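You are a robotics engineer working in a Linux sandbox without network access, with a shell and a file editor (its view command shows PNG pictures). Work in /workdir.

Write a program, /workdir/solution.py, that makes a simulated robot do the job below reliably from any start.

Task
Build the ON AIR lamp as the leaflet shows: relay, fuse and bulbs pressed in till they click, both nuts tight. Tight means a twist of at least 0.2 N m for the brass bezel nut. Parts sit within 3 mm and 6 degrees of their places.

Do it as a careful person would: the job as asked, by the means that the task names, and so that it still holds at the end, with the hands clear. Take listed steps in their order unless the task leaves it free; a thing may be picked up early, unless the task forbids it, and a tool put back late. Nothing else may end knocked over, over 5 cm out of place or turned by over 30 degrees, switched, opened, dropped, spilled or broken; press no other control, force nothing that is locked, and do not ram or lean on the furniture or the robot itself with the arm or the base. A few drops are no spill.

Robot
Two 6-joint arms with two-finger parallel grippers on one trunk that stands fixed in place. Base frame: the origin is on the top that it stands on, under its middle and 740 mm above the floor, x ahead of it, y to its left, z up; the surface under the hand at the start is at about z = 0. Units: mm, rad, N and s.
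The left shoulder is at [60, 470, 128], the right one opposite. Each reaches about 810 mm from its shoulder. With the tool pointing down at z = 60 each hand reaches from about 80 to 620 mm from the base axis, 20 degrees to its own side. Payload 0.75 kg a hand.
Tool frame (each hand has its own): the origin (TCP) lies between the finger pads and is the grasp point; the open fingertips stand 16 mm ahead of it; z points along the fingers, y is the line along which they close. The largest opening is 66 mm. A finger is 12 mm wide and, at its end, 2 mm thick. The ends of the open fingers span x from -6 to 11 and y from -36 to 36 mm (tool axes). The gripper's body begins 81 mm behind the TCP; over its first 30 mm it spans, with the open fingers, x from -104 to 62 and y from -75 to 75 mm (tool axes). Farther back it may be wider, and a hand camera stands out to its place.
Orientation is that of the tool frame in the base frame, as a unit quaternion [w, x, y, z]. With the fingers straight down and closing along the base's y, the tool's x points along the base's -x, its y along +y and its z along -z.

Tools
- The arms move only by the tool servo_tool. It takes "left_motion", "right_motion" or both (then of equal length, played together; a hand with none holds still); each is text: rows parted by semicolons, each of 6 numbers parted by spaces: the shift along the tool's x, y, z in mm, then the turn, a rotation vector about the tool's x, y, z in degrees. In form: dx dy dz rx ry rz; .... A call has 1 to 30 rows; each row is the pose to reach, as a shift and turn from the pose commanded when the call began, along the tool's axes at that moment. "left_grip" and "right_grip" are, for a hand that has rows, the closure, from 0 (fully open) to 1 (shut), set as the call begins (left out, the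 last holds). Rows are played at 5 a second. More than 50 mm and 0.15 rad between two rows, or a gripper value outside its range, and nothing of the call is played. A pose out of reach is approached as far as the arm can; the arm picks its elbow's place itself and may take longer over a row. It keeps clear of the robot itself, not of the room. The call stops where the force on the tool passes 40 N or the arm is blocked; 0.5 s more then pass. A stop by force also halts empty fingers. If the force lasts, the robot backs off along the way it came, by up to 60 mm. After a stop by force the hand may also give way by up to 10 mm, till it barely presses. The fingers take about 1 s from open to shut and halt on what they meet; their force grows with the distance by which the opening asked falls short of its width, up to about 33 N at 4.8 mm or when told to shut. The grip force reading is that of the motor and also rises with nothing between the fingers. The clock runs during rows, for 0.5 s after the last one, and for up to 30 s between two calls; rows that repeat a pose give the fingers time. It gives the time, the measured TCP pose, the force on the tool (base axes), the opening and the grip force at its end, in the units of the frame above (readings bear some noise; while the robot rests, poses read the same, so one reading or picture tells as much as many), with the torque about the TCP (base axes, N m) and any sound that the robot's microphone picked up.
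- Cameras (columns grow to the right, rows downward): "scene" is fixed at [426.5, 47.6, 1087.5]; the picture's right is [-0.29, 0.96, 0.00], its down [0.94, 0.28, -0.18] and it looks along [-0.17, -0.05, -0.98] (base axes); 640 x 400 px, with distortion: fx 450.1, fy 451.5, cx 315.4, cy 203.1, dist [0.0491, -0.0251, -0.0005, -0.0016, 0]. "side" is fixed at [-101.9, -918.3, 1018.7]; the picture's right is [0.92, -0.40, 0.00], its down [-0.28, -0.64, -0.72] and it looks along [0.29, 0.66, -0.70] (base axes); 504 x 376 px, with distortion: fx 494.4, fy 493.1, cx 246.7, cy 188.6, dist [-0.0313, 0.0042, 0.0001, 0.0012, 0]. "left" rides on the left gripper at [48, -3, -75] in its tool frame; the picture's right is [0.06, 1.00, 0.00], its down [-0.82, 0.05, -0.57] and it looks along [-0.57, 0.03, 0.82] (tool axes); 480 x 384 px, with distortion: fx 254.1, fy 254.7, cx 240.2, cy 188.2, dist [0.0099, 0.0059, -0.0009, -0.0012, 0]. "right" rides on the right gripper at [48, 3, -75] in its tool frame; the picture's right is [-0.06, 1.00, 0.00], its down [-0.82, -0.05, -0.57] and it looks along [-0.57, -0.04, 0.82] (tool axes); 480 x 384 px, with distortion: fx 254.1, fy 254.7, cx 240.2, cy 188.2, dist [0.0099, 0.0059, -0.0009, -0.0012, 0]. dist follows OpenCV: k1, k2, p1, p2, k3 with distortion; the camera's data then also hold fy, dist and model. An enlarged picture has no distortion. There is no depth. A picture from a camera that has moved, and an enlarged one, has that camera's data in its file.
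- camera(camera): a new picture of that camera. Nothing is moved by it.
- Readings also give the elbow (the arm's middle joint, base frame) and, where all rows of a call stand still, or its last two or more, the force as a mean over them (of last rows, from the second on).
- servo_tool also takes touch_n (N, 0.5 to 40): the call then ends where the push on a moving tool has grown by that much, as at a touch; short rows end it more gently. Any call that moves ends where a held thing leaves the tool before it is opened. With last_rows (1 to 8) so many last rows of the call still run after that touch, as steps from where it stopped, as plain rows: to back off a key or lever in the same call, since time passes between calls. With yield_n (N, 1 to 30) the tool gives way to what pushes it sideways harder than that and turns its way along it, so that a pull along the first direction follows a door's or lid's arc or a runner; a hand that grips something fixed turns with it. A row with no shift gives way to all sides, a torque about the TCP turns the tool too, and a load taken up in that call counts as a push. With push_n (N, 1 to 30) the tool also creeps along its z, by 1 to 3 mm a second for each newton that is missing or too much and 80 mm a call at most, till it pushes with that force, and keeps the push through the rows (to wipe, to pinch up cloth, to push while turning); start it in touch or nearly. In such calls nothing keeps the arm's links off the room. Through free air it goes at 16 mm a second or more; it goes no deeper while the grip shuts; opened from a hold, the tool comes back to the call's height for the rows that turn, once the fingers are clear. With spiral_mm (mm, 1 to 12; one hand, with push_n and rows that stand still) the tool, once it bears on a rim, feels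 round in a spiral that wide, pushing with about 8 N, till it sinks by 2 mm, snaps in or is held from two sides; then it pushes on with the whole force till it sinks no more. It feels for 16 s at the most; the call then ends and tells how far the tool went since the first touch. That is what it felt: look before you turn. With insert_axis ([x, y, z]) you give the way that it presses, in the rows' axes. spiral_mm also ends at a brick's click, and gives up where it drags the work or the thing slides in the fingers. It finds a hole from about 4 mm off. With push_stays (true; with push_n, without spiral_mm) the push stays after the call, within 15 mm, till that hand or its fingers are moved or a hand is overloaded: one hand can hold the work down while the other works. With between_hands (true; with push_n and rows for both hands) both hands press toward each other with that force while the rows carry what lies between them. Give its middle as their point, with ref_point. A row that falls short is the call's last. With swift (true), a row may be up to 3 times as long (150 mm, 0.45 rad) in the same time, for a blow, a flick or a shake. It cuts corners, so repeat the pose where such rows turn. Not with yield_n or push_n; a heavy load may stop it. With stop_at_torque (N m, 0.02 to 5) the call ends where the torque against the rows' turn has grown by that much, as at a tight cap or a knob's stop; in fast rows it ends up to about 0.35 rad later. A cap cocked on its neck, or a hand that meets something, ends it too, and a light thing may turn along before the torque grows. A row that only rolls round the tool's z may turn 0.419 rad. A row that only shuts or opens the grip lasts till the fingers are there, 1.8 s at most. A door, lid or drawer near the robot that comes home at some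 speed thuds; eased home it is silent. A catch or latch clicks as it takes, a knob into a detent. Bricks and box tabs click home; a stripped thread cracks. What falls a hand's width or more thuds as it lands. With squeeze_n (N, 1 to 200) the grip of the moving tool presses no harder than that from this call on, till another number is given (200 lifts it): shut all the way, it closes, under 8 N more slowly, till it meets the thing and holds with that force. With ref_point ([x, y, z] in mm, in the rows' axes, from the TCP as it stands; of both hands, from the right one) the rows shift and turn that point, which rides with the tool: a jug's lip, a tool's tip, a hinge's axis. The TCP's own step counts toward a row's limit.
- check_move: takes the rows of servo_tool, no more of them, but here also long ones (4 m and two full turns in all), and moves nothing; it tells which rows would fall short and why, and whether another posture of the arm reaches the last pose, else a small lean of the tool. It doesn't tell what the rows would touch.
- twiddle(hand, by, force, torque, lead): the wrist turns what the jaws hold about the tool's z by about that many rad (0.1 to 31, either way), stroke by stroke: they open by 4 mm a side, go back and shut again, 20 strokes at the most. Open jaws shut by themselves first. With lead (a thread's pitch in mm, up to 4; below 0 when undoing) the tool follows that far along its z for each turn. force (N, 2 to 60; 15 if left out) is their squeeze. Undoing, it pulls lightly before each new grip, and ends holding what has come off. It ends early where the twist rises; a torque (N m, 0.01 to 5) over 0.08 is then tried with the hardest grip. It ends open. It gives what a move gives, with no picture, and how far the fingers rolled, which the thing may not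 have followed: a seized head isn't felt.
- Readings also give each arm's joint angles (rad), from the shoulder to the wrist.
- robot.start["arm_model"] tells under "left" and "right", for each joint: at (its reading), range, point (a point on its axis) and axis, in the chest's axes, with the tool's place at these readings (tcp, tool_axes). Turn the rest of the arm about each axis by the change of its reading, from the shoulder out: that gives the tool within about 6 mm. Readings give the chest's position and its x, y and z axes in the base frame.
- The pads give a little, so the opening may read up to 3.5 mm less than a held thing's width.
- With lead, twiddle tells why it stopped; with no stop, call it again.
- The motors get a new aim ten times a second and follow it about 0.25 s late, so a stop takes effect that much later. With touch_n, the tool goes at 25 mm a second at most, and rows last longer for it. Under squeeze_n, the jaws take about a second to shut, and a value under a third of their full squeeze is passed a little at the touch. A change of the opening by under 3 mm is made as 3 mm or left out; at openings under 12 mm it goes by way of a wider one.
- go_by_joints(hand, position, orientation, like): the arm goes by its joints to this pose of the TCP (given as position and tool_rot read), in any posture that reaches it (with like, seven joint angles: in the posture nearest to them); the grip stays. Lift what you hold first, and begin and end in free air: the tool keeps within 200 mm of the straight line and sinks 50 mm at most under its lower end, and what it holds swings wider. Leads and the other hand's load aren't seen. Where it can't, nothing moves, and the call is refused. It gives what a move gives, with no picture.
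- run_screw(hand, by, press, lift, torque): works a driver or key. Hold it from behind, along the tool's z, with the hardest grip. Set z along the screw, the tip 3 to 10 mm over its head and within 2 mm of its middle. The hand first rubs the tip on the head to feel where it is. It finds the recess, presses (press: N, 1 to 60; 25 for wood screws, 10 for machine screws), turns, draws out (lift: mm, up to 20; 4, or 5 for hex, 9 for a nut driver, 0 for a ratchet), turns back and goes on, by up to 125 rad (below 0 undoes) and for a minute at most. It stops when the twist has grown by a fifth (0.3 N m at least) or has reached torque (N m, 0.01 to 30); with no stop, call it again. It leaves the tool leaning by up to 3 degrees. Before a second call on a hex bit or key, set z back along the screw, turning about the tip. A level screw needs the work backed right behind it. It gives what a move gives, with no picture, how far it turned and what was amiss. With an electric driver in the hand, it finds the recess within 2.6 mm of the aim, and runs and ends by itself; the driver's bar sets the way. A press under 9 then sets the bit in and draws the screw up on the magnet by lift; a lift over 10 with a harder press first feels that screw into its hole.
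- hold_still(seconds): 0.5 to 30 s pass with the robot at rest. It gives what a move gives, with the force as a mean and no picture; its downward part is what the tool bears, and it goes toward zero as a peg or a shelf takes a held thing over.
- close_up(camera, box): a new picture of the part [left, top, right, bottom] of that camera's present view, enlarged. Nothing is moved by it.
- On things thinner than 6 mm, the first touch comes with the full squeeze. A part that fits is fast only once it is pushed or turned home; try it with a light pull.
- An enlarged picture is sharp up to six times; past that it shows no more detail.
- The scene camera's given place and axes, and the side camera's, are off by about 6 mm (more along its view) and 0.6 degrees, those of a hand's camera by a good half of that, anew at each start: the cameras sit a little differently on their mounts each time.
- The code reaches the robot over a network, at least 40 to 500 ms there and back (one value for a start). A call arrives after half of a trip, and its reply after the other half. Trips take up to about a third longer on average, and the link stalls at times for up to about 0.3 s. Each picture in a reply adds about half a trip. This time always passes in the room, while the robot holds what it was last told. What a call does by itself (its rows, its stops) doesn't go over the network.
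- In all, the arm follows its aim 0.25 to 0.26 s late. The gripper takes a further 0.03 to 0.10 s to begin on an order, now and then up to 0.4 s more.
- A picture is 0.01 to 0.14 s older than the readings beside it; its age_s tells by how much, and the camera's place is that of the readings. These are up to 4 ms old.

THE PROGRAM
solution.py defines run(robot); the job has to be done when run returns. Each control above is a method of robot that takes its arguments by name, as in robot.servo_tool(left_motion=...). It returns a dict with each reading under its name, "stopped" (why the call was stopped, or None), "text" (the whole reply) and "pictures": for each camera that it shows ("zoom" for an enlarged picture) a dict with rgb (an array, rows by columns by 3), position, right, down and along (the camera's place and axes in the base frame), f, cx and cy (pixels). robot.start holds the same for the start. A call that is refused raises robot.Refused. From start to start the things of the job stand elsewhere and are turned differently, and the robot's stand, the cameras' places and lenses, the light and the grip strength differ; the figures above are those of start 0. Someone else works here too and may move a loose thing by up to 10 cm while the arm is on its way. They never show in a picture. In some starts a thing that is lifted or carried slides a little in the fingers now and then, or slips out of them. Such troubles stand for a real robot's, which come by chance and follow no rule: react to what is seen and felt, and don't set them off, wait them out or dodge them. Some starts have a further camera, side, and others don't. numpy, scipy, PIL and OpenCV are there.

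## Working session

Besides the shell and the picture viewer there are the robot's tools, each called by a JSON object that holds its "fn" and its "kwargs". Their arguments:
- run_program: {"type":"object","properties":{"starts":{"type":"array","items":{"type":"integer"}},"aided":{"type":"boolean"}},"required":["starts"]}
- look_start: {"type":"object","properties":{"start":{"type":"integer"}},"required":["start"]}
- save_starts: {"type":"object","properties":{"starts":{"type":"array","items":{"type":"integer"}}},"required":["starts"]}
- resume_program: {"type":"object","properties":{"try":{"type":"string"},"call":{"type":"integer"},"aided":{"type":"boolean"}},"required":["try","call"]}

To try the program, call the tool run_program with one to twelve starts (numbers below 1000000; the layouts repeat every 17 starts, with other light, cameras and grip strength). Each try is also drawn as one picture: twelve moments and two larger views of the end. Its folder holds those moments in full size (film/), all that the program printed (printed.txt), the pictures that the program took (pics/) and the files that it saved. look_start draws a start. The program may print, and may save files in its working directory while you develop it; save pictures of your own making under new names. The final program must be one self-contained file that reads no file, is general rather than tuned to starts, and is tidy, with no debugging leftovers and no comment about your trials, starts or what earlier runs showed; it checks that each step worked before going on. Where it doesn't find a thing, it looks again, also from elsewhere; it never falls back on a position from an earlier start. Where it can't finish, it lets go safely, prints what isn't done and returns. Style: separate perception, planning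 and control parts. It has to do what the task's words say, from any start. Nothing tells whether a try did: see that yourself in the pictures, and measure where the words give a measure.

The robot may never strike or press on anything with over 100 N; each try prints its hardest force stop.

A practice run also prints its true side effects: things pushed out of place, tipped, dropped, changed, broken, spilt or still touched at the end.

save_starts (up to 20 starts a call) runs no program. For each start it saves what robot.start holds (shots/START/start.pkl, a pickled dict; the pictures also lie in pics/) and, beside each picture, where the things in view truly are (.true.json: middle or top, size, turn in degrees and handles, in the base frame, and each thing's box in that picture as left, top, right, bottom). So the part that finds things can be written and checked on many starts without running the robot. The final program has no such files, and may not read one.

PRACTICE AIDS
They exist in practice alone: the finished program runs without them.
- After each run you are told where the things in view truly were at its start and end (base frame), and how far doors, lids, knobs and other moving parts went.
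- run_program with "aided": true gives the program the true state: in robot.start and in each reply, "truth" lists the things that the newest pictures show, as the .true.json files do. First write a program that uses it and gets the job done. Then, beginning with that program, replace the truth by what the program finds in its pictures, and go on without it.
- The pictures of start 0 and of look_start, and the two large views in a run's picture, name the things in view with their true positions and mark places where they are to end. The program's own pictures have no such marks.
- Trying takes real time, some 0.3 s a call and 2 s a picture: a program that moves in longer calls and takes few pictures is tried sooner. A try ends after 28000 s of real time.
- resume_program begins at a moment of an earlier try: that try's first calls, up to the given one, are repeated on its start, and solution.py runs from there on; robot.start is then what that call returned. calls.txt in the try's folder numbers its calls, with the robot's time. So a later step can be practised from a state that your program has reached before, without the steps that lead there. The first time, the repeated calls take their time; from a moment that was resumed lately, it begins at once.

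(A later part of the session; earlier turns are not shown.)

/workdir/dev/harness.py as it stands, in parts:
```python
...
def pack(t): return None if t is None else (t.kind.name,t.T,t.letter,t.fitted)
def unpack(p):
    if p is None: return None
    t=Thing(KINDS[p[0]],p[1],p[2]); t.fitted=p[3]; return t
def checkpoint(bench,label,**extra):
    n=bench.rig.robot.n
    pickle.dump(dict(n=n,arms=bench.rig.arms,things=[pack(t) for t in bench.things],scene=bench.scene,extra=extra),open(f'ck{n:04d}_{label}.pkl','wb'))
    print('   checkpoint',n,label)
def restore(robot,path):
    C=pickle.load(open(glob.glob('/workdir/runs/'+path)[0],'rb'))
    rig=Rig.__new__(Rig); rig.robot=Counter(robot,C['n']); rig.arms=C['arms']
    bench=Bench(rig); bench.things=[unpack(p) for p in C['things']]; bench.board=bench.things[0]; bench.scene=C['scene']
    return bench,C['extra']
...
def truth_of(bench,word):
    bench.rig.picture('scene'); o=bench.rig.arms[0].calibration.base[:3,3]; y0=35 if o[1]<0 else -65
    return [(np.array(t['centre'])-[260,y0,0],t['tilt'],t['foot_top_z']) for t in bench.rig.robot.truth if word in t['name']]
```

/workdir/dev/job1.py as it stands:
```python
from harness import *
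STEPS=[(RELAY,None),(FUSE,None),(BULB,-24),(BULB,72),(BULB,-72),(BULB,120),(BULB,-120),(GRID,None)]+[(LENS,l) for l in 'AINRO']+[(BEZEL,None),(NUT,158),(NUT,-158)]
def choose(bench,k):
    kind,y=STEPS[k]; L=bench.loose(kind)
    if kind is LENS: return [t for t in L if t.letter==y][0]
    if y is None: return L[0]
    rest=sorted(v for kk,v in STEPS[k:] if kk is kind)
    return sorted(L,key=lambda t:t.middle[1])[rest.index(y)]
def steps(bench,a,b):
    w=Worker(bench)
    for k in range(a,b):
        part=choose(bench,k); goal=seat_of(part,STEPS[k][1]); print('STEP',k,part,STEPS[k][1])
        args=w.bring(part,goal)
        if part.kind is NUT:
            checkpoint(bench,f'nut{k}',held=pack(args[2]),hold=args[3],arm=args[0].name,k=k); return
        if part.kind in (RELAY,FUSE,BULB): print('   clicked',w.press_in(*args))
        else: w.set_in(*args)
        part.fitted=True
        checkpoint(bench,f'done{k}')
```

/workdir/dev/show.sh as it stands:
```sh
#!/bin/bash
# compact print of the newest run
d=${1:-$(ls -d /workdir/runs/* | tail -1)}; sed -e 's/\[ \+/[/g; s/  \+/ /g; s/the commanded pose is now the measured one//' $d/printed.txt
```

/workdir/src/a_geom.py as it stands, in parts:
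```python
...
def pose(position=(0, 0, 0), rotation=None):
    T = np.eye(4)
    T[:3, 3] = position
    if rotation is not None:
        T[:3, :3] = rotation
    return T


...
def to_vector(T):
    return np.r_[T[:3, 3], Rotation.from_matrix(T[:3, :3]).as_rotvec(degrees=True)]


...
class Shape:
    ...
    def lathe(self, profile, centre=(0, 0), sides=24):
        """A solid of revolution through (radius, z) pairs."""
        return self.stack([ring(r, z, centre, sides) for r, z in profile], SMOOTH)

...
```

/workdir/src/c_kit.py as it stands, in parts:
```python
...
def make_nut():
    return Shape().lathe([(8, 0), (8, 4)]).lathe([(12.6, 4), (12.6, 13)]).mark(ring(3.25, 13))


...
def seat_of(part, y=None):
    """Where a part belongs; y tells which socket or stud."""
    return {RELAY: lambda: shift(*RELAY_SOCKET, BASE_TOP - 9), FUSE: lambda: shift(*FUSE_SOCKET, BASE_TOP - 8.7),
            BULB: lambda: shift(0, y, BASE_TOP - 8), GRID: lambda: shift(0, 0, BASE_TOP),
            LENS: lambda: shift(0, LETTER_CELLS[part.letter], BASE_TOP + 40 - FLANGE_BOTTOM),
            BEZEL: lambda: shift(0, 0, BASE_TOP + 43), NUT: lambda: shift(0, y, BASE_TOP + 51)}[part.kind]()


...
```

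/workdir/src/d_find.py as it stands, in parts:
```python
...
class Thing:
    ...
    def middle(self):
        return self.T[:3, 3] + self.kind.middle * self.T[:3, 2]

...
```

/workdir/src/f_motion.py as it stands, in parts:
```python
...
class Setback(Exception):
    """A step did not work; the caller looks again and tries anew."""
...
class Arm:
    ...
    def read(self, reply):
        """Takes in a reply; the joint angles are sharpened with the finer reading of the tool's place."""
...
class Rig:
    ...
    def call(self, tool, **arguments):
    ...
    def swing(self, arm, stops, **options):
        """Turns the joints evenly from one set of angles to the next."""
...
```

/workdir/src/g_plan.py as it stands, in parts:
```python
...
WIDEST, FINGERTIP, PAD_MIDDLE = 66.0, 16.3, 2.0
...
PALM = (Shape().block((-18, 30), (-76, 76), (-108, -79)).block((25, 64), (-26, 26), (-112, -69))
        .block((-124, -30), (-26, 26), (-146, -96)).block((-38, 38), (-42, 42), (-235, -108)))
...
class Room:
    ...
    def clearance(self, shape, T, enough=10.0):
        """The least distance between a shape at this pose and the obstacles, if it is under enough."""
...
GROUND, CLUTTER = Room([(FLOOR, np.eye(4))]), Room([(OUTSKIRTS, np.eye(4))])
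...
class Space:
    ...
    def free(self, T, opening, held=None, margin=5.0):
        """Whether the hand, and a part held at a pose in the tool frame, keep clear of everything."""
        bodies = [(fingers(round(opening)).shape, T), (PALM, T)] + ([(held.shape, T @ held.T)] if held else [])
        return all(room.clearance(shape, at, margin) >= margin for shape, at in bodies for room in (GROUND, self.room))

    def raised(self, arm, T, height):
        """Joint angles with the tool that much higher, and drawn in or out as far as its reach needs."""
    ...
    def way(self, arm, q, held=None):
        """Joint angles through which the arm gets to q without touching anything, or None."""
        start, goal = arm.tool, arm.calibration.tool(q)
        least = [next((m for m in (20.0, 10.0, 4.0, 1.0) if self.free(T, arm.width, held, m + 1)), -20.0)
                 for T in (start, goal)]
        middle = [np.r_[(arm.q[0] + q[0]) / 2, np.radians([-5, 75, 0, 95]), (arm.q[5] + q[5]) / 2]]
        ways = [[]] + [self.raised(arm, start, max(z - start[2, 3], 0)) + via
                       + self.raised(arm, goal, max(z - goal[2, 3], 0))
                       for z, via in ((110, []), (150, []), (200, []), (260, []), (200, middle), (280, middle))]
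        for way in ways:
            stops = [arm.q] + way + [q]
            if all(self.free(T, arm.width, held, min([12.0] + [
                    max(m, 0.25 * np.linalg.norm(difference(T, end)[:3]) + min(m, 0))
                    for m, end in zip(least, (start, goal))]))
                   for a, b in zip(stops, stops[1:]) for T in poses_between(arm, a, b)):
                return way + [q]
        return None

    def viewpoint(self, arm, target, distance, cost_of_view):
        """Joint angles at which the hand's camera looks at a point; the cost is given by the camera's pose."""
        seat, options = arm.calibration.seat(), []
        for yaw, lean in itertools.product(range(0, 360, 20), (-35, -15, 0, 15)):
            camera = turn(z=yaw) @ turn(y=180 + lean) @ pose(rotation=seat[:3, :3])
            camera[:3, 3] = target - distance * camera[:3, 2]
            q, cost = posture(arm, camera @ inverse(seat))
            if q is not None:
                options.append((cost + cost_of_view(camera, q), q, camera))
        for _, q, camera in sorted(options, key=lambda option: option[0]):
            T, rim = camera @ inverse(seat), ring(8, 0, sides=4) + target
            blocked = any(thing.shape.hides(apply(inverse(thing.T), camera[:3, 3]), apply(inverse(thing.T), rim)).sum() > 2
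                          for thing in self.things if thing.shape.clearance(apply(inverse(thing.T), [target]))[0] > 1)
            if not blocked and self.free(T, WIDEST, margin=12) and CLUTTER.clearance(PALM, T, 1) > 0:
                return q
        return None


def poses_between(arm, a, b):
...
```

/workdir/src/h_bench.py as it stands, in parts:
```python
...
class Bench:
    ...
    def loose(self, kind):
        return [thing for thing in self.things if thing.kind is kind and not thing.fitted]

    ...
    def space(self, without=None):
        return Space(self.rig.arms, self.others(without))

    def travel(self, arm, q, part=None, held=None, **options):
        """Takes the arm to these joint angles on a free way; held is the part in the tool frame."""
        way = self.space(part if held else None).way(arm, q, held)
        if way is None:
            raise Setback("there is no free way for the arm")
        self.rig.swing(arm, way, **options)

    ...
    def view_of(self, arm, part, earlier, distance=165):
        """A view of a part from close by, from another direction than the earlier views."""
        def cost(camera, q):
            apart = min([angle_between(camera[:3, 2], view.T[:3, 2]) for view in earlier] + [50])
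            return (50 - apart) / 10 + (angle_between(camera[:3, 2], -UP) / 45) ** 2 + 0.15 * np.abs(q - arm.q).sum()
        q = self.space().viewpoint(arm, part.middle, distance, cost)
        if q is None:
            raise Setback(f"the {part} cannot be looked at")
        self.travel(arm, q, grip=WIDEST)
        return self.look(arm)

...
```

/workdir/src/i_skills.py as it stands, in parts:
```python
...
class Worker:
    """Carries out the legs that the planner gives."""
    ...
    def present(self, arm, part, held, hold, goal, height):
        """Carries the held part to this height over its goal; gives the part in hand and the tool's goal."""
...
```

```bash
cd /workdir; bash dev/show.sh runs/021_start1 | cut -c1-220; head -5 runs/021_start1/calls.txt; tail -3 runs/021_start1/calls.txt
```

```text
STEP 0 relay None
 plan relay: left lean 90A w21.6 gap 7 G[24. 0. 9.] cost 0.0+0.6+0.1 stopover [-2. 240. 18.]
 #1 examine relay score 0.94 moved [-0. 0.1 0. ] [1. 1.5 0.5] cal 0.3/0.09(0.97,196)
 plan relay: left lean 90A w21.6 gap 7 G[24. 0. 9.] cost 0.0+0.6+0.1 stopover [-2. 240. 18.]
 #2 hover relay score 0.94 moved [-0. -0.1 -0. ] [-0.1 -0.2 -0.1] cal 0.1/0.08(0.97,316)
 at grasp [0.17 0.19 -0.07 0.03 -0.07 -0.17] opening 35.9 35.6
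 closed 20.8 21.6
 #3 in hand 0.92/0.96 relay score 0.92 moved [-0. -0. 0.1] [-0.1 -0.4 0.1] cal 0.2/0.09(0.98,163)
 #4 in hand 0.95/0.97 relay score 0.95 moved [-0. -0.1 0.1] [-0. -0.4 0. ] cal 0.3/0.13(0.99,145)
 plan relay: left lean 45A w21.6 gap 7 G[-13.6 0. 27.6] cost 0.7+0.7+0.3 
 #5 examine relay score 0.95 moved [-0.1 -0.4 -0.8] [-1.3 0. 0.3] cal 0.3/0.11(0.94,252)
 plan relay: left lean 45A w21.6 gap 7 G[-13.6 0. 29.1] cost 0.7+0.7+0.3 
 #6 hover relay score 0.94 moved [-0. 0.1 0.1] [0.4 0.6 0. ] cal 0.3/0.06(0.91,169)
 at grasp [-0.59 0.3 -0.09 -0.11 -0.01 -0.16] opening 35.9 35.6
 closed 20.8 21.6
 #7 in hand 0.63/0.92 relay score 0.63 moved [-0.4 -0.1 -0.1] [0. -0.4 -0.1] cal 0.2/0.10(0.91,164)
 #8 in hand 0.62/0.88 relay score 0.62 moved [0. 0. 0.] [0.1 -0.5 -0.1] cal 0.3/0.17(0.99,103)
 lined up 0.27 4 [0.22 -0.06 0.27 -0.12 0.02 0.5 ]
 sunk 0.67 [-0.35 0.16 8.33] [-1.1 5.7 3.7]
 [310 servo_tool] the left tool went since the first touch: [0.1, -0.2, -2.6] 
 pressed [-0.3 0. 3.89] [-0.38 -0.63]
 clicked False
 checkpoint 123 done0
STEP 1 fuse None
 plan fuse: right lean 55B w14.1 gap 7 G[18.4 0. 25. ] cost 0.4+1.0+0.9 
 #9 examine fuse score 0.68 moved [-0.7 -0.6 0.4] [0.1 0.1 0.2] cal 0.5/0.09(0.94,228)
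 plan fuse: right lean 55B w14.1 gap 7 G[18.4 0. 23.5] cost 0.4+0.8+1.0 
 #10 hover fuse score 0.78 moved [0.1 -0.1 -0. ] [0. 0. 0.1] cal 0.6/0.16(0.93,108)
 at grasp [0.57 0.4 -0.11 0.08 0.07 -0.26] opening 28.1 28.1
 closed 12.5 14.1
 #11 in hand 0.96/0.98 fuse score 0.96 moved [0.3 -0. 0.2] [0. -0.3 -0. ] cal 0.3/0.08(1.00,109)
 #12 in hand 0.92/0.94 fuse score 0.92 moved [0.1 -0.1 -0.1] [0. 0.3 -0. ] cal 0.9/0.33(0.98,352)
 lined up 0.45 8 [-0.33 0.18 0.55 -0.33 -0.16 -0.11]
 sunk 0.45 [0.11 -0.01 8.25] [-1. -3.1 3.4]
 [400 servo_tool] the right tool went since the first touch: [-0.3, -0.5, -6.9] | heard: snap | stopped in row 3 (right hand): it sank and bears again, or is held from two sides;  
 pressed [0.76 0.69 -0.03] [-1.22 -1.37]
 clicked True
 checkpoint 160 done1
STEP 2 bulb -24
 plan bulb: left lean 55B w18.1 gap 7 G[23.7 0. 25.7] cost 0.3+1.0+0.6 
 #13 examine bulb score 0.86 moved [-3.4 -1.6 0.5] [0.5 0.3 -0.3] cal 0.2/0.08(0.96,185)
 plan bulb: left lean 55B w18.1 gap 7 G[23.7 0. 25.7] cost 0.3+1.0+0.6 
 #14 hover bulb score 0.80 moved [-0. 0. -0.] [-0. -0. -0.] cal 0.1/0.14(0.99,193)
 at grasp [0.27 -0.92 0.5 0.37 0.08 0.03] opening 32.0 32.1
 closed 16.1 18.1
 #15 in hand 0.88/0.90 bulb score 0.88 moved [-0.1 -0.1 0. ] [0.1 0.3 -0.2] cal 0.1/0.06(0.97,72)
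 #16 in hand 0.85/0.85 bulb score 0.85 moved [0. 0.1 -0.1] [0. 0.4 -0. ] cal 0.2/0.08(0.97,198)
 lined up 0.48 8 [0.16 0.34 -0.64 -0.09 0.39 0.5 ]
 sunk -0.08 [-0.06 -0.41 8.08] [-1.8 4.8 7.1]
 [488 servo_tool] the left tool went since the first touch: [1.8, -1.2, -8.1] | stopped in row 3 (left hand): it sank and bears again, or is held from two sides;  
 pressed [3.01 -1.98 0.24] [-2.27 1.19]
 clicked False
 checkpoint 200 done2
STEP 3 bulb 72
 plan bulb: left lean 65B w18.1 gap 7 G[23.8 0. 20.6] cost 0.1+1.0+0.9 
 #17 examine bulb score 0.89 moved [-0.2 -0.1 0.6] [-2.1 1.3 0.9] cal 0.8/0.06(0.97,236)
 plan bulb: left lean 55B w18.1 gap 7 G[21.7 0. 24.3] cost 0.4+1.0+0.6 
 #18 hover bulb score 0.75 moved [-0.2 -0.1 0.1] [-0. 0. -0.2] cal 0.5/0.09(0.90,60)
 at grasp [0.52 0.33 0.03 -0.27 -0.02 -0.28] opening 32.0 32.1
 closed 16.4 18.1
 #19 in hand 0.83/0.86 bulb score 0.83 moved [-0.1 0. -0.1] [-0. 0.6 0. ] cal 0.4/0.12(1.00,33)
 #20 in hand 0.79/0.85 bulb score 0.79 moved [-0.1 0.2 0. ] [-0.1 0.3 0.1] cal 0.1/0.18(0.99,229)
 lined up 0.4 4 [-0.27 -0.07 0.59 0.33 -0.4 0.34]
 sunk -0.28 [0.21 0.19 8.28] [-2.4 1.6 7.4]
 [564 servo_tool] the left tool went since the first touch: [-0.4, 0.0, -8.6] | heard: snap | stopped in row 3 (left hand): it sank and bears again, or is held from two sides;  
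 pressed [0.51 0.13 -0.16] [-1.01 0.18]
 clicked True
 checkpoint 234 done3
STEP 4 bulb -72
 plan bulb: right lean 45A w18.1 gap 7 G[-15. 0. 29.] cost 0.5+1.1+0.3 
 #21 examine bulb score 0.82 moved [2.4 2. 0.6] [1.6 0.8 0.9] cal 0.3/0.04(0.86,50)
 plan bulb: right lean 45A w18.1 gap 7 G[-15. 0. 27.5] cost 0.4+1.0+0.3 
 #22 hover bulb score 0.83 moved [0.1 0.1 -0.1] [-0.7 -0.4 0.1] cal 0.2/0.11(0.93,130)
 at grasp [-0.07 0.06 -0.33 0.38 -0.37 -0.14] opening 32.0 32.1
 closed 16.1 18.1
 #23 in hand 0.78/0.85 bulb score 0.78 moved [0.3 -0. 0.1] [0. 0. 0.] cal 0.3/0.08(0.91,159)
 #24 in hand 0.77/0.80 bulb score 0.77 moved [0.3 0.1 0. ] [-0. -0.8 -0. ] cal 0.8/0.05(0.98,171)
 lined up 0.38 5 [-0.29 -0.09 -0.23 0.2 -0.59 -0.34]
 sunk -0.01 [0.54 0.07 8.01] [-0.2 -4.2 2.7]
 [648 servo_tool] the right tool went since the first touch: [-0.9, -0.8, -1.3] | heard: snap | stopped in row 3 (right hand): it sank and bears again, or is held from two sides;  
 pressed [0.66 0.25 0.05] [-1.37 -1.08]
 clicked True
 checkpoint 268 done4
STEP 5 bulb 120
 plan bulb: left lean 45A w18.1 gap 7 G[-15. 0. 29.] cost 1.8+1.1+0.2 
 #25 examine bulb score 0.84 moved [-0.4 0. 0.7] [-0.3 0.2 -0.1] cal 0.1/0.03(1.00,62)
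 plan bulb: left lean 45A w18.1 gap 7 G[-16.7 0. 29.2] cost 1.8+1.0+0.2 
 #26 hover bulb score 0.84 moved [0.2 -0. -0.4] [0.3 -0.2 -0.1] cal 0.2/0.07(0.98,151)
 at grasp [-0.37 -0.24 0.12 0.26 -0.04 0.11] opening 31.7 32.1
 closed 16.4 18.1
 #27 in hand 0.82/0.87 bulb score 0.82 moved [-0.1 0.1 -0. ] [0. -0.1 0. ] cal 0.1/0.05(1.00,86)
 #28 in hand 0.71/0.41 bulb score 0.71 moved [0.1 0. 0. ] [0. -0. 0.] cal 0.2/0.10(0.97,113)
 lined up 0.22 3 [-0.1 -0.15 0.04 -0.31 0.14 -0.27]
 sunk 0.65 [-0.21 -0.02 7.35] [0.8 2.5 2.3]
 [745 servo_tool] the left tool went since the first touch: [0.0, 0.4, -0.2] 
 pressed [0.24 -0.23 1.15] [-0.27 -0.92]
 clicked False
 checkpoint 301 done5
STEP 6 bulb -120
 plan bulb: right lean 55B w18.1 gap 7 G[23.7 0. 25.7] cost 0.3+1.0+0.6 
 #29 examine bulb score 0.78 moved [-1.3 3. 0.5] [0.8 -1.2 0.3] cal 0.3/0.13(0.96,141)
 plan bulb: right lean 55B w18.1 gap 7 G[23.7 0. 25.7] cost 0.3+1.0+0.6 
 #30 hover bulb score 0.78 moved [-0.1 0. 0.1] [-0.1 0.1 -0. ] cal 0.3/0.11(0.95,147)
 at grasp [0.58 -0.23 0.16 -0.09 -0.1 -0.05] opening 32.0 32.1
 closed 16.4 18.1
 #31 in hand 0.86/0.87 bulb score 0.86 moved [-0.2 -0.1 -0.2] [0.1 0.6 -0.1] cal 0.3/0.06(0.96,53)
 #32 in hand 0.80/0.84 bulb score 0.80 moved [-0. 0.1 -0.1] [-0. 0.2 0. ] cal 0.3/0.11(0.94,211)
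 lined up 0.32 1 [0.11 -0.14 -0.62 0.17 -0.23 0.21]
 sunk 1.37 [0.37 -0.32 6.63] [2.5 -1.3 2.4]
 [830 servo_tool] the right tool went since the first touch: [0.5, 0.4, -0.9] 
 pressed [1.67 0.8 0.36] [-0.76 0.5 ]
 clicked False
 checkpoint 330 done6
STEP 7 grid None
 plan grid: left lean 12B w58 gap 7 G[8.2 0. 29.3] cost 0.0+0.3+0.0 
 #33 examine grid score 0.99 moved [0.4 -0.1 -0.1] [-0. 0.1 -0. ] cal 0.5/0.08(0.98,108)
 plan grid: left lean 12B w58 gap 7 G[8.2 0. 29.3] cost 0.0+0.3+0.0 
 #34 hover grid score 0.99 moved [-0. -0. 0.1] [-0. 0. -0.] cal 0.4/0.05(0.96,257)
 at grasp [-0.06 0.56 -0.26 -0.31 -0.27 -0.08] opening 65.8 66.0
 closed 57.7 58
 #35 in hand 0.99/0.99 grid score 0.99 moved [0.1 0.1 -0.1] [0.1 0. -0.1] cal 0.4/0.08(0.92,179)
 #36 in hand 0.97/0.97 grid score 0.97 moved [0.1 0.1 -0.1] [0. 0. 0.] cal 0.2/0.06(1.00,33)
 lined up 0.43 1 [-0.18 0.11 -0.06 0.3 0.16 -0.02]
 sunk 5.02 [-0.8 0.5 1. ]
 seated [0.02 0.21 -0.01 0.19 0.07 0.05] [0.3 1.9 10.1]
 #37 in hand 0.99/0.99 grid score 0.99 moved [-0. -0. -0.] [-0. -0.1 -0. ] cal 0.3/0.02(0.97,115)
 seen [0.06 0.22 0.2 0.05 0.08 0.08]
 checkpoint 362 done7
STEP 8 lens A A
 plan lens A: left lean 12A w37.6 gap 7 G[-1.3 0. 27.7] cost 0.0+0.8+0.0 
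 #38 examine lens A score 0.90 moved [-0.1 -0.1 0.9] [0.9 0.7 0. ] cal 0.5/0.12(0.96,144)
 plan lens A: left lean 12A w37.6 gap 7 G[-1.3 0. 27.7] cost 0.0+0.8+0.0 
 #39 hover lens A score 0.97 moved [-0. 0.1 -0.2] [-0.6 0.3 0.1] cal 0.5/0.07(1.00,69)
 at grasp [-0.13 0.39 -0.43 0.41 -0.11 0.06] opening 51.5 51.6
 closed 36.9 37.6
 #40 in hand 0.82/0.84 lens A score 0.82 moved [0.1 0.1 0.1] [0.4 0.4 -0.2] cal 0.2/0.03(1.00,21)
 #41 in hand 0.82/0.88 lens A score 0.82 moved [0.1 0.1 0.7] [-0.3 -1.2 0.1] cal 0.1/0.02(0.99,98)
 lined up 0.1 3 [0.03 -0.04 -0.16 -0.16 0.02 -0.1 ]
 sunk 4.9 [-2.5 5.4 -0.7]
 seated [0.24 0.45 0.16 0.12 -0.12 -0.13] [0. -2.6 8.8]
 #42 in hand 0.89/0.80 lens A score 0.89 moved [-0.1 -0. 0.6] [-0.2 -0.9 -0.1] cal 0.2/0.06(1.00,98)
 seen [0.09 0.44 -0.48 -0.03 0.73 -0.08]
 checkpoint 394 done8
STEP 9 lens I I
 plan lens I: left lean 25B w41.6 gap 7 G[8.8 0. 28. ] cost 0.1+0.8+0.0 
 #43 examine lens I score 0.95 moved [0.4 0.5 -0. ] [-0.7 -0. 179.8] cal 0.6/0.09(0.97,190)
 plan lens I: left lean 25B w41.6 gap 7 G[8.8 0. 28. ] cost 0.1+0.8+0.0 
 #44 hover lens I score 0.76 moved [-0.1 -0.1 -0.5] [-0.2 0.6 -0. ] cal 0.3/0.05(1.00,23)
 at grasp [-0.3 0.36 0.15 -0.19 -0.29 -0.09] opening 55.9 55.6
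 closed 40.8 41.6
 #45 in hand 0.53/0.71 lens I score 0.53 moved [-0.4 0.1 0.4] [0.2 0.9 -0.1] cal 0.1/0.04(1.00,25)
 #46 in hand 0.73/0.80 lens I score 0.73 moved [-0.5 -0. 0.4] [-0.1 0.5 -0.3] cal 0.3/0.05(0.98,61)
 lined up 1.04 12 [0.99 0.19 0.36 0.7 0.04 0.12]
 sunk 1.74 [-2.7 7.3 6.1]
 seated [0.85 -1.34 4.85 -0.25 -0.14 0.16] [1.9 -3. 8.5]
 #47 in hand 0.62/0.61 lens I score 0.62 moved [0.1 -0. -0. ] [-0.2 0.7 0.2] cal 0.1/0.05(0.98,44)
 seen [0.74 -1.01 4.84 0.41 -0.38 0.1 ]
 checkpoint 437 done9
STEP 10 lens N N
 plan lens N: right lean 25B w41.6 gap 7 G[8.8 0. 28. ] cost 0.1+0.8+0.4 
 #48 examine lens N score 0.84 moved [-0.2 -1.2 1.2] [-0.3 -0.2 1.8] cal 0.4/0.07(0.96,23)
 plan lens N: right lean 25B w41.6 gap 7 G[8.8 0. 28. ] cost 0.1+0.8+0.4 
 #49 hover lens N score 0.75 moved [-0. -0.1 -0.1] [-0.3 0.1 -0.3] cal 0.6/0.09(0.98,43)
 at grasp [-0.08 0.28 -0.59 -0.02 -0.3 -0.11] opening 55.6 55.6
 closed 40.8 41.6
 #50 in hand 0.68/0.72 lens N score 0.68 moved [-0.7 -0. 0.2] [-0.1 -1. 0.5] cal 0.5/0.08(0.98,66)
 #51 in hand 0.70/0.71 lens N score 0.70 moved [-0. -0. 0.3] [0. -0.4 0.2] cal 0.7/0.15(0.99,67)
 lined up 0.44 3 [0.24 0.35 0.2 -0.23 0. -0.01]
 sunk 1.48 [-1.7 -4.6 2.6]
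 seated [0.01 1.38 1.3 0.12 -0.1 -0.3 ] [4.3 10.5 2.8]
 #52 in hand 0.61/0.62 lens N score 0.61 moved [0.4 -0. -0.3] [0. -0.5 -0. ] cal 0.4/0.08(1.00,50)
 seen [0.13 1.09 1.44 0.71 -0.18 -0.18]
 checkpoint 471 done10
STEP 11 lens R R
 plan lens R: left lean 25B w41.6 gap 7 G[8.8 0. 28. ] cost 0.1+0.8+0.1 
 #53 examine lens R score 0.88 moved [0.6 0.2 -0.6] [-0.7 0.5 -0. ] cal 0.4/0.08(0.98,86)
 plan lens R: left lean 25B w41.6 gap 7 G[8.8 0. 28. ] cost 0.1+0.8+0.1 
 #54 hover lens R score 0.82 moved [0.2 -0.1 -0.2] [-0.2 -0. -0.1] cal 0.4/0.12(0.92,117)
 at grasp [0.12 0.48 0.46 -0.05 -0.09 -0.27] opening 55.9 55.6
 closed 40.8 41.6
 #55 in hand 0.56/0.75 lens R score 0.56 moved [-0.2 0.1 0.2] [-0.1 1.1 -0.1] cal 0.3/0.03(0.97,96)
 #56 in hand 0.79/0.80 lens R score 0.79 moved [-0.7 0.1 -0.2] [0.1 -1.5 -0.3] cal 0.2/0.06(0.96,47)
 lined up 0.35 3 [-0.05 0.05 -0.84 0.12 -0.25 0.05]
 sunk 1.56 [-2.7 2.9 4. ]
 seated [-0.11 -1. 0.75 -0.26 -0.22 0.05] [-0.7 -0.4 4.8]
 #57 in hand 0.51/0.50 lens R score 0.51 moved [-0. 0.1 0.1] [-0. -0.2 -0.1] cal 0.4/0.08(1.00,58)
 seen [-0.04 -0.97 0.61 -0.52 -0.07 0.25]
 checkpoint 504 done11
STEP 12 lens O O
 plan lens O: left lean 0B w41.6 gap 7 G[2. 0. 28.] cost 0.4+0.8+0.0 
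 #58 examine lens O score 0.85 moved [-2. -0.6 3.4] [39.8 -1.1 -175.3] cal 0.7/0.11(1.00,148)
 plan lens O: left lean 0B w41.6 gap 7 G[2. 0. 28.] cost 0.3+0.8+0.0 
 #59 hover lens O score 0.96 moved [0.2 0.2 -0.4] [0.7 -0.1 0.2] cal 0.7/0.12(1.00,312)
 at grasp [-0.15 0.26 -0.18 -0.02 0.13 0.04] opening 55.9 55.6
 closed 40.8 41.6
 #60 in hand 0.90/0.86 lens O score 0.90 moved [-0.6 0.2 0.1] [0. 0.1 0. ] cal 0.5/0.08(0.99,231)
 #61 in hand 0.76/0.77 lens O score 0.76 moved [0.1 -0.1 0.4] [0. -0.4 -0.1] cal 0.6/0.12(0.86,174)
 lined up 0.26 1 [0.07 -0.21 -0.32 -0.16 -0.04 0.01]
 sunk 6.11 [-2. 1.4 1.1]
 seated [0. -0.17 0.24 0.06 -0.11 -179.97] [3.9 -4.8 2.5]
 #62 in hand 0.78/0.78 lens O score 0.78 moved [-0. 0. 0.2] [-0.1 -0. -0. ] cal 0.4/0.11(0.91,109)
 seen [0.15 -0.36 -0.04 0.28 -0.22 -179.95]
 checkpoint 534 done12
STEP 13 bezel None
 plan bezel: left lean 25B w58 gap 7 G[0.3 0. 20.8] cost 0.2+1.0+0.0 
 #63 examine bezel score 0.94 moved [0.1 -0.2 -0. ] [-0.1 0. -0.1] cal 0.0/0.01(1.00,15)
 plan bezel: left lean 25B w58 gap 7 G[0.3 0. 20.8] cost 0.2+1.0+0.0 
 #64 hover bezel score 0.96 moved [-0.1 -0.1 0.1] [0.1 0. 0. ] cal 0.1/0.08(0.99,136)
 at grasp [0.6 0.43 -0.21 -0.46 0.02 0.06] opening 65.8 66.0
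 closed 57.5 58
 #65 in hand 0.96/0.95 bezel score 0.96 moved [0.4 0.1 -0. ] [-0.3 0.2 0. ] cal 0.1/0.03(0.89,19)
 #66 in hand 0.94/0.94 bezel score 0.94 moved [0.2 0. -0.2] [0.1 -0. -0. ] cal 0.1/0.05(0.95,19)
 lined up 0.59 7 [0.41 0.09 0.07 0.35 0.01 -0. ]
 sunk 6.11 [-1.6 3.5 0.5]
 seated [0.04 -1.12 -0.04 -0.13 0.1 0.01] [0.8 -0.9 6.5]
 #67 in hand 0.88/0.87 bezel score 0.88 moved [-0. 0. -0.1] [0. 0.2 -0. ] cal 0.1/0.04(1.00,95)
 seen [-0.01 -1.17 0.05 -0.01 0.19 -0.01]
 checkpoint 571 done13
STEP 14 nut 158
 plan nut: right lean 0B w25.2 gap 7 G[0. 0. 19.] cost 0.0+1.2+0.0 stopover [-125. -30. 0.]
 #68 examine nut score 0.87 moved [0.4 -0.1 -0.6] [-0.3 0.3 -0. ] cal 0.2/0.10(0.96,152)
 plan nut: right lean 0B w25.2 gap 7 G[0. 0. 19.] cost 0.0+1.2+0.0 stopover [-125. -30. 0.]
 #69 hover nut score 0.85 moved [-0.1 0.1 0.2] [0.6 0.1 0. ] cal 0.4/0.09(0.95,205)
 at grasp [0.54 0.31 0.19 0.01 0.09 0.18] opening 38.7 39.2
 closed 23.1 25.2
 #70 in hand 0.97/0.97 nut score 0.97 moved [-0.4 0.1 -0.3] [-0. 0.1 -0. ] cal 0.6/0.05(0.91,140)
 #71 in hand 0.93/0.99 nut score 0.93 moved [0. -0. -0.] [0.1 0. -0. ] cal 0.7/0.06(1.00,67)
 plan nut: left lean 0B w25.2 gap 7 G[0. 0. 19.] cost 0.0+1.2+0.0 
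Traceback (most recent call last):
 File "solution.py", line 5, in run
 steps(bench,0,16)
 ~~~~~^^^^^^^^^^^^
 File "/workdir/dev/job1.py", line 13, in steps
 args=w.bring(part,goal)
 File "/workdir/src/i_skills.py", line 142, in bring
 views = self.bench.examine(arm, part)
 File "/workdir/src/h_bench.py", line 138, in examine
 views.append(self.view_of(arm, part, views, 230 if frame_like else 165))
 ~~~~~~~~~~~~^^^^^^^^^^^^^^^^^^^^^^^^^^^^^^^^^^^^^^^^^^^^^^
 File "/workdir/src/h_bench.py", line 130, in view_of
 self.travel(arm, q, grip=WIDEST)
 ~~~~~~~~~~~^^^^^^^^^^^^^^^^^^^^^
 File "/workdir/src/h_bench.py", line 36, in travel
 raise Setback("there is no free way for the arm")
core.Setback: there is no free way for the arm
1 1.0 s go_by_joints
2 2.1 s go_by_joints
3 7.3 s servo_tool
4 13.6 s servo_tool
5 14.1 s camera
600 1424.3 s servo_tool
601 1425.8 s hold_still
602 1426.2 s camera
```

View /workdir/start0/pics/000_scene.png

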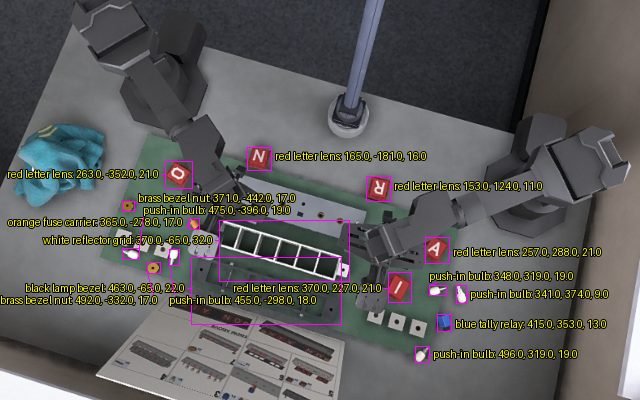

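```bash
cd /workdir; python - <<'E'
import re
def sub(f,a,b):
    s=open(f).read(); assert s.count(a)==1,(f,a,s.count(a)); open(f,'w').write(s.replace(a,b))
sub('src/g_plan.py','''        middle = [np.r_[(arm.q[0] + q[0]) / 2, np.radians([-5, 75, 0, 95]), (arm.q[5] + q[5]) / 2]]
        ways = [[]] + [self.raised(arm, start, max(z - start[2, 3], 0)) + via
                       + self.raised(arm, goal, max(z - goal[2, 3], 0))
                       for z, via in ((110, []), (150, []), (200, []), (260, []), (200, middle), (280, middle))]
''','''        folded = [np.r_[end[0], np.radians([-5, 75, 0, 95]), end[5]] for end in (arm.q, q)]
        ways = [[]] + [self.raised(arm, start, max(z - start[2, 3], 0)) + via
                       + self.raised(arm, goal, max(z - goal[2, 3], 0))
                       for z, via in ((110, []), (150, []), (200, []), (260, []), (200, [np.mean(folded, 0)]),
                                      (200, folded), (280, folded))]
''')
sub('src/g_plan.py','''    def viewpoint(self, arm, target, distance, cost_of_view):
        """Joint angles at which the hand's camera looks at a point; the cost is given by the camera's pose."""''','''    def way_to_view(self, arm, target, distance, cost_of_view):
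        """The way to joint angles at which the hand's camera looks at a point, or None.

        cost_of_view takes the camera's pose and the joint angles.
        """''')
sub('src/g_plan.py','''            if not blocked and self.free(T, WIDEST, margin=12) and CLUTTER.clearance(PALM, T, 1) > 0:
                return q
''','''            if not blocked and self.free(T, WIDEST, margin=12) and CLUTTER.clearance(PALM, T, 1) > 0:
                way = self.way(arm, q)
                if way:
                    return way
''')
sub('src/h_bench.py','''        q = self.space().viewpoint(arm, part.middle, distance, cost)
        if q is None:
            raise Setback(f"the {part} cannot be looked at")
        self.travel(arm, q, grip=WIDEST)
''','''        way = self.space().way_to_view(arm, part.middle, distance, cost)
        if way is None:
            raise Setback(f"the {part} cannot be looked at")
        self.rig.swing(arm, way, grip=WIDEST)
''')
sub('src/c_kit.py','lathe([(8, 0), (8, 4)])','lathe([(6.3, 0), (6.3, 4)])')
E
cat > solution.py <<'E'
import sys; sys.path.insert(0,'/workdir/dev')
from job1 import *
def run(robot):
    bench,X=restore(robot,'021_start1/ck0571*')
    steps(bench,14,16)
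E
```

```text
(no output)
```

{"fn": "resume_program", "kwargs": {"try": "021_start1", "call": 571, "aided": true}}

```text
start 1: the program ran to its end; ended at 1452 s after 45 calls; force stops 0; side effects: oa nut1 is still touched; picture: runs/022_start1/film.png
truly, at the start (base frame, mm): white reflector grid middle [370.0, 35.0, 32.0], turned -90.0 degrees; red letter lens middle [170.0, -60.0, 17.0], turned -38.0 degrees; red letter lens middle [230.0, -377.0, 17.0], turned 88.0 degrees; red letter lens middle [147.0, 274.0, 11.0], turned 120.0 degrees; red letter lens middle [453.0, 473.0, 11.0], turned -68.0 degrees; red letter lens middle [282.0, 366.0, 21.0], turned -115.0 degrees; black lamp bezel middle [463.0, 35.0, 22.0], turned -90.0 degrees; blue tally relay middle [323.0, 259.0, 19.0], turned -18.0 degrees; orange fuse carrier middle [296.0, -186.0, 17.0], turned 136.0 degrees; push-in bulb middle [477.0, 261.0, 19.0], turned -60.0 degrees; push-in bulb middle [381.0, 459.0, 9.0], turned 60.0 degrees; push-in bulb middle [318.0, 460.0, 9.0], turned -122.0 degrees; push-in bulb middle [307.0, -274.0, 19.0], turned -61.0 degrees; push-in bulb middle [339.0, -359.0, 19.0], turned -146.0 degrees; brass bezel nut middle [504.0, -340.0, 17.0], turned 21.0 degrees; brass bezel nut middle [379.0, -269.0, 17.0], turned 25.0 degrees
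truly, at the end (base frame, mm): white reflector grid middle [260.0, 35.0, 48.0], turned -90.0 degrees; red letter lens middle [260.0, 155.0, 71.0], turned -90.0 degrees; red letter lens middle [260.0, 107.0, 71.0], turned -90.0 degrees; red letter lens middle [260.0, 11.0, 71.0], turned -90.0 degrees; red letter lens middle [260.0, -37.0, 71.0], turned 90.0 degrees; red letter lens middle [260.0, -85.0, 71.0], turned -90.0 degrees; black lamp bezel middle [260.0, 34.0, 73.0], turned -90.0 degrees; blue tally relay middle [272.0, 59.0, 39.0], turned 91.0 degrees; orange fuse carrier middle [246.0, 59.0, 32.0], turned -128.0 degrees; push-in bulb middle [261.0, 11.0, 38.0], turned 129.0 degrees; push-in bulb middle [260.0, 107.0, 37.0], turned 168.0 degrees; push-in bulb middle [260.0, 155.0, 38.0], turned -136.0 degrees; push-in bulb middle [260.0, -37.0, 37.0], turned 167.0 degrees; push-in bulb middle [260.0, -85.0, 38.0], turned 177.0 degrees; brass bezel nut middle [504.0, -340.0, 17.0], turned 21.0 degrees; brass bezel nut middle [136.0, 7.0, 49.0], turned -5.0 degrees
STEP 14 nut 158
   plan nut: right lean 0B w25.2 gap 7 G[ 0.  0. 19.] cost 0.0+1.2+0.0 stopover [-125.  -30.    0.]
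   #1 examine nut score 0.87 moved [ 0.3 -0. -0.5] [-0.2 0.4 -0. ] cal 0.1/0.08(0.95,153)
   plan nut: right lean 0B w25.2 gap 7 G[ 0.  0. 19.] cost 0.0+1.2+0.0 stopover [-125.  -30.    0.]
   #2 hover nut score 0.82 moved [-0.1 0.1 0.1] [ 0.4 -0.  0. ] cal 0.4/0.05(0.94,201)
      at grasp [ 0.62 -0.18  0.03 -0.03 -0.07  0.05] opening 38.7 39.2
      closed 24.7 25.2
   #3 in hand 0.91/0.90 nut score 0.91 moved [ 0.1 -0.1 -0. ] [-0.  0.3 0. ] cal 0.6/0.10(0.91,140)
   #4 in hand 0.87/0.96 nut score 0.87 moved [ 0.1 -0. -0. ] [ 0. 0. -0.] cal 0.5/0.05(1.00,73)
   plan nut: left lean 0B w25.2 gap 7 G[ 0.  0. 19.] cost 0.0+1.2+0.0 
   #5 examine nut score 0.94 moved [-0.5 -0.3 -1. ] [-1.4 3.1 0. ] cal 0.8/0.05(0.98,182)
   plan nut: left lean 0B w25.2 gap 7 G[ 0.  0. 19.] cost 0.0+1.2+0.0 
   #6 hover nut score 0.80 moved [-0.2 -0.1 -0.2] [ 0.1 -0.4 0. ] cal 0.3/0.05(1.00,95)
      at grasp [ 0.51  0.26  0.12 -0.03  0.04  0.24] opening 39.5 39.2
      closed 24.7 25.2
   #7 in hand 0.97/0.97 nut score 0.97 moved [ 0. -0. -0.2] [-0. -0.3 -0. ] cal 0.3/0.01(1.00,35)
   checkpoint 616 nut14
```

```bash
cd /workdir; cat > solution.py <<'E'
import sys; sys.path.insert(0,'/workdir/dev')
from job1 import *
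def run(robot):
    bench,X=restore(robot,'022_start1/ck0616*'); w=Worker(bench); rig=bench.rig
    arm=[a for a in rig.arms if a.name==X['arm']][0]; held=unpack(X['held']); hold=X['hold']
    part=min(bench.loose(NUT),key=lambda t:t.middle[0]); goal=seat_of(part,158)
    entry=STUD_TOP-goal[2,3]
    held,tool=w.present(arm,part,held,hold,goal,entry+16)
    print('held',to_vector(held.T), np.degrees(arm.q))
    print('sunk',w.dip(arm,held,tool,entry,5),arm.force)
    def state(l): print(l,'nut',to_vector(arm.tool@held.T)[:3]-goal[:3,3],'tilt',np.degrees(arm.tool[:2,2]),'q',np.degrees(arm.q),arm.force,arm.torque,arm.width,truth_of(bench,'nut'))
    state('dipped')
    checkpoint(bench,'dipped',held=pack(held),hold=hold,arm=arm.name)
    for k in range(5):
        r=rig.call('twiddle',hand=arm.name,by=31,force=15,torque=0.3,lead=1.0); state('tw%d'%k)
        if r['stopped']: break
E
```

```text
(no output)
```

{"fn": "resume_program", "kwargs": {"try": "022_start1", "call": 616, "aided": true}}

```text
start 1: the program ran to its end; ended at 1828 s after 19 calls; force stops 0; side effects: none; picture: runs/023_start1/film.png
truly, at the start (base frame, mm): white reflector grid middle [370.0, 35.0, 32.0], turned -90.0 degrees; red letter lens middle [170.0, -60.0, 17.0], turned -38.0 degrees; red letter lens middle [230.0, -377.0, 17.0], turned 88.0 degrees; red letter lens middle [147.0, 274.0, 11.0], turned 120.0 degrees; red letter lens middle [453.0, 473.0, 11.0], turned -68.0 degrees; red letter lens middle [282.0, 366.0, 21.0], turned -115.0 degrees; black lamp bezel middle [463.0, 35.0, 22.0], turned -90.0 degrees; blue tally relay middle [323.0, 259.0, 19.0], turned -18.0 degrees; orange fuse carrier middle [296.0, -186.0, 17.0], turned 136.0 degrees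; push-in bulb middle [477.0, 261.0, 19.0], turned -60.0 degrees; push-in bulb middle [381.0, 459.0, 9.0], turned 60.0 degrees; push-in bulb middle [318.0, 460.0, 9.0], turned -122.0 degrees; push-in bulb middle [307.0, -274.0, 19.0], turned -61.0 degrees; push-in bulb middle [339.0, -359.0, 19.0], turned -146.0 degrees; brass bezel nut middle [504.0, -340.0, 17.0], turned 21.0 degrees; brass bezel nut middle [379.0, -269.0, 17.0], turned 25.0 degrees
truly, at the end (base frame, mm): white reflector grid middle [251.0, 24.0, 48.0], turned -87.0 degrees; red letter lens middle [245.0, 144.0, 71.0], turned -87.0 degrees; red letter lens middle [247.0, 96.0, 71.0], turned -87.0 degrees; red letter lens middle [252.0, 1.0, 71.0], turned -87.0 degrees; red letter lens middle [255.0, -47.0, 71.0], turned 93.0 degrees; red letter lens middle [257.0, -95.0, 71.0], turned -87.0 degrees; black lamp bezel middle [251.0, 25.0, 73.0], turned -87.0 degrees; brass bezel nut middle [505.0, -340.0, 17.0], turned 21.0 degrees; brass bezel nut middle [244.0, 183.0, 86.0], turned -109.0 degrees; lamp chassis middle [252.0, 25.0, 51.0], turned -87.0 degrees; teal t-shirt middle [319.0, -534.0, 36.0], its own corners (two of the hem, then the upper outer ends) [[395.0, -537.0, 1.0], [312.0, -563.0, 2.0], [292.0, -445.0, 10.0], [374.0, -600.0, 1.0]], the middle of its top edge [236.0, -476.0, 2.0], 17% lying open; green parts board middle [345.0, 35.0, 12.0], turned -90.0 degrees; lamp leaflet middle [620.0, 35.0, 133.0], turned -90.0 degrees
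   #1 in hand 0.95/0.92 nut score 0.95 moved [ 0. -0. -0.1] [-0. -0.2 -0. ] cal 0.4/0.10(0.82,136)
held [ -0.56  -0.03  18.52   0.43 179.41  -0.03] [ 53.92   0.08 109.61   0.28  70.89   9.29]
      lined up 0.34 3 [-0.05  0.31 -0.01  0.24  0.37 -0.05]
sunk 5.606016260013234 [-1.9  2.4  0.7]
dipped nut [-0.24  0.46  9.39] tilt [-1.11  1.55] q [ 53.92   2.55 110.95   0.19  68.52   9.52] [-1.9  2.4  0.7] [-0.04 -0.01  0.01] 24.7 [(array([ 244., -375.,   17.]), 0, [10.0, 23.0]), (array([  0., 159.,  93.]), 2, [86.0, 100.0])]
   checkpoint 625 dipped
   [1536 twiddle] fingers rolled: 9.076 | strokes: 4 
tw0 nut [-3.57  1.52  9.35] tilt [-0.61  2.45] q [  54.79    2.55  110.98   -0.77   68.93 -146.78] [ 2.  -2.7  0.6] [0.03 0.09 0.03] 66.0 [(array([ 244., -375.,   17.]), 0, [10.0, 23.0]), (array([  0., 158.,  88.]), 0, [82.0, 95.0])]
   [1603 twiddle] fingers rolled: 6.283 | strokes: 3 
tw1 nut [-3.27  1.94  3.76] tilt [0.2  1.77] q [  54.91    2.28  112.46   -1.08   66.7  -161.9 ] [ 1.  -1.4 -1.3] [-0.01 -0.12  0.  ] 66.0 [(array([ 244., -375.,   17.]), 0, [10.0, 23.0]), (array([  0., 158.,  87.]), 0, [81.0, 94.0])]
   [1682 twiddle] fingers rolled: 4.957 | strokes: 3 
tw2 nut [4.62 7.09 1.94] tilt [1.24 2.35] q [  54.08    2.41  112.71   -2.4    66.19 -149.19] [2.4 3.8 4.8] [ 0.07  0.22 -0.03] 65.0 [(array([ 244., -375.,   17.]), 0, [10.0, 23.0]), (array([  0., 158.,  87.]), 0, [80.0, 93.0])]
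   [1756 twiddle] fingers rolled: 1.082 | strokes: 3 
tw3 nut [-3.62  5.45 -1.02] tilt [0.92 3.71] q [ 55.63   2.87 112.8   -2.89  67.01 -93.28] [-5.3 10.6  7.3] [0.1  0.16 0.09] 64.2 [(array([ 245., -375.,   17.]), 0, [10.0, 23.0]), (array([  5., 153.,  86.]), 0, [80.0, 93.0])]
   [1827 twiddle] fingers rolled: 4.206 | strokes: 3 
tw4 nut [-4.84 -2.88  3.81] tilt [2.13 5.93] q [  58.01    4.5   109.84   -5.08   69.74 -172.12] [ 2.5 -3.7  0.7] [0.11 0.12 0.1 ] 65.5 [(array([ 245., -375.,   17.]), 0, [10.0, 23.0]), (array([-16., 148.,  86.]), 0, [79.0, 92.0])]
```

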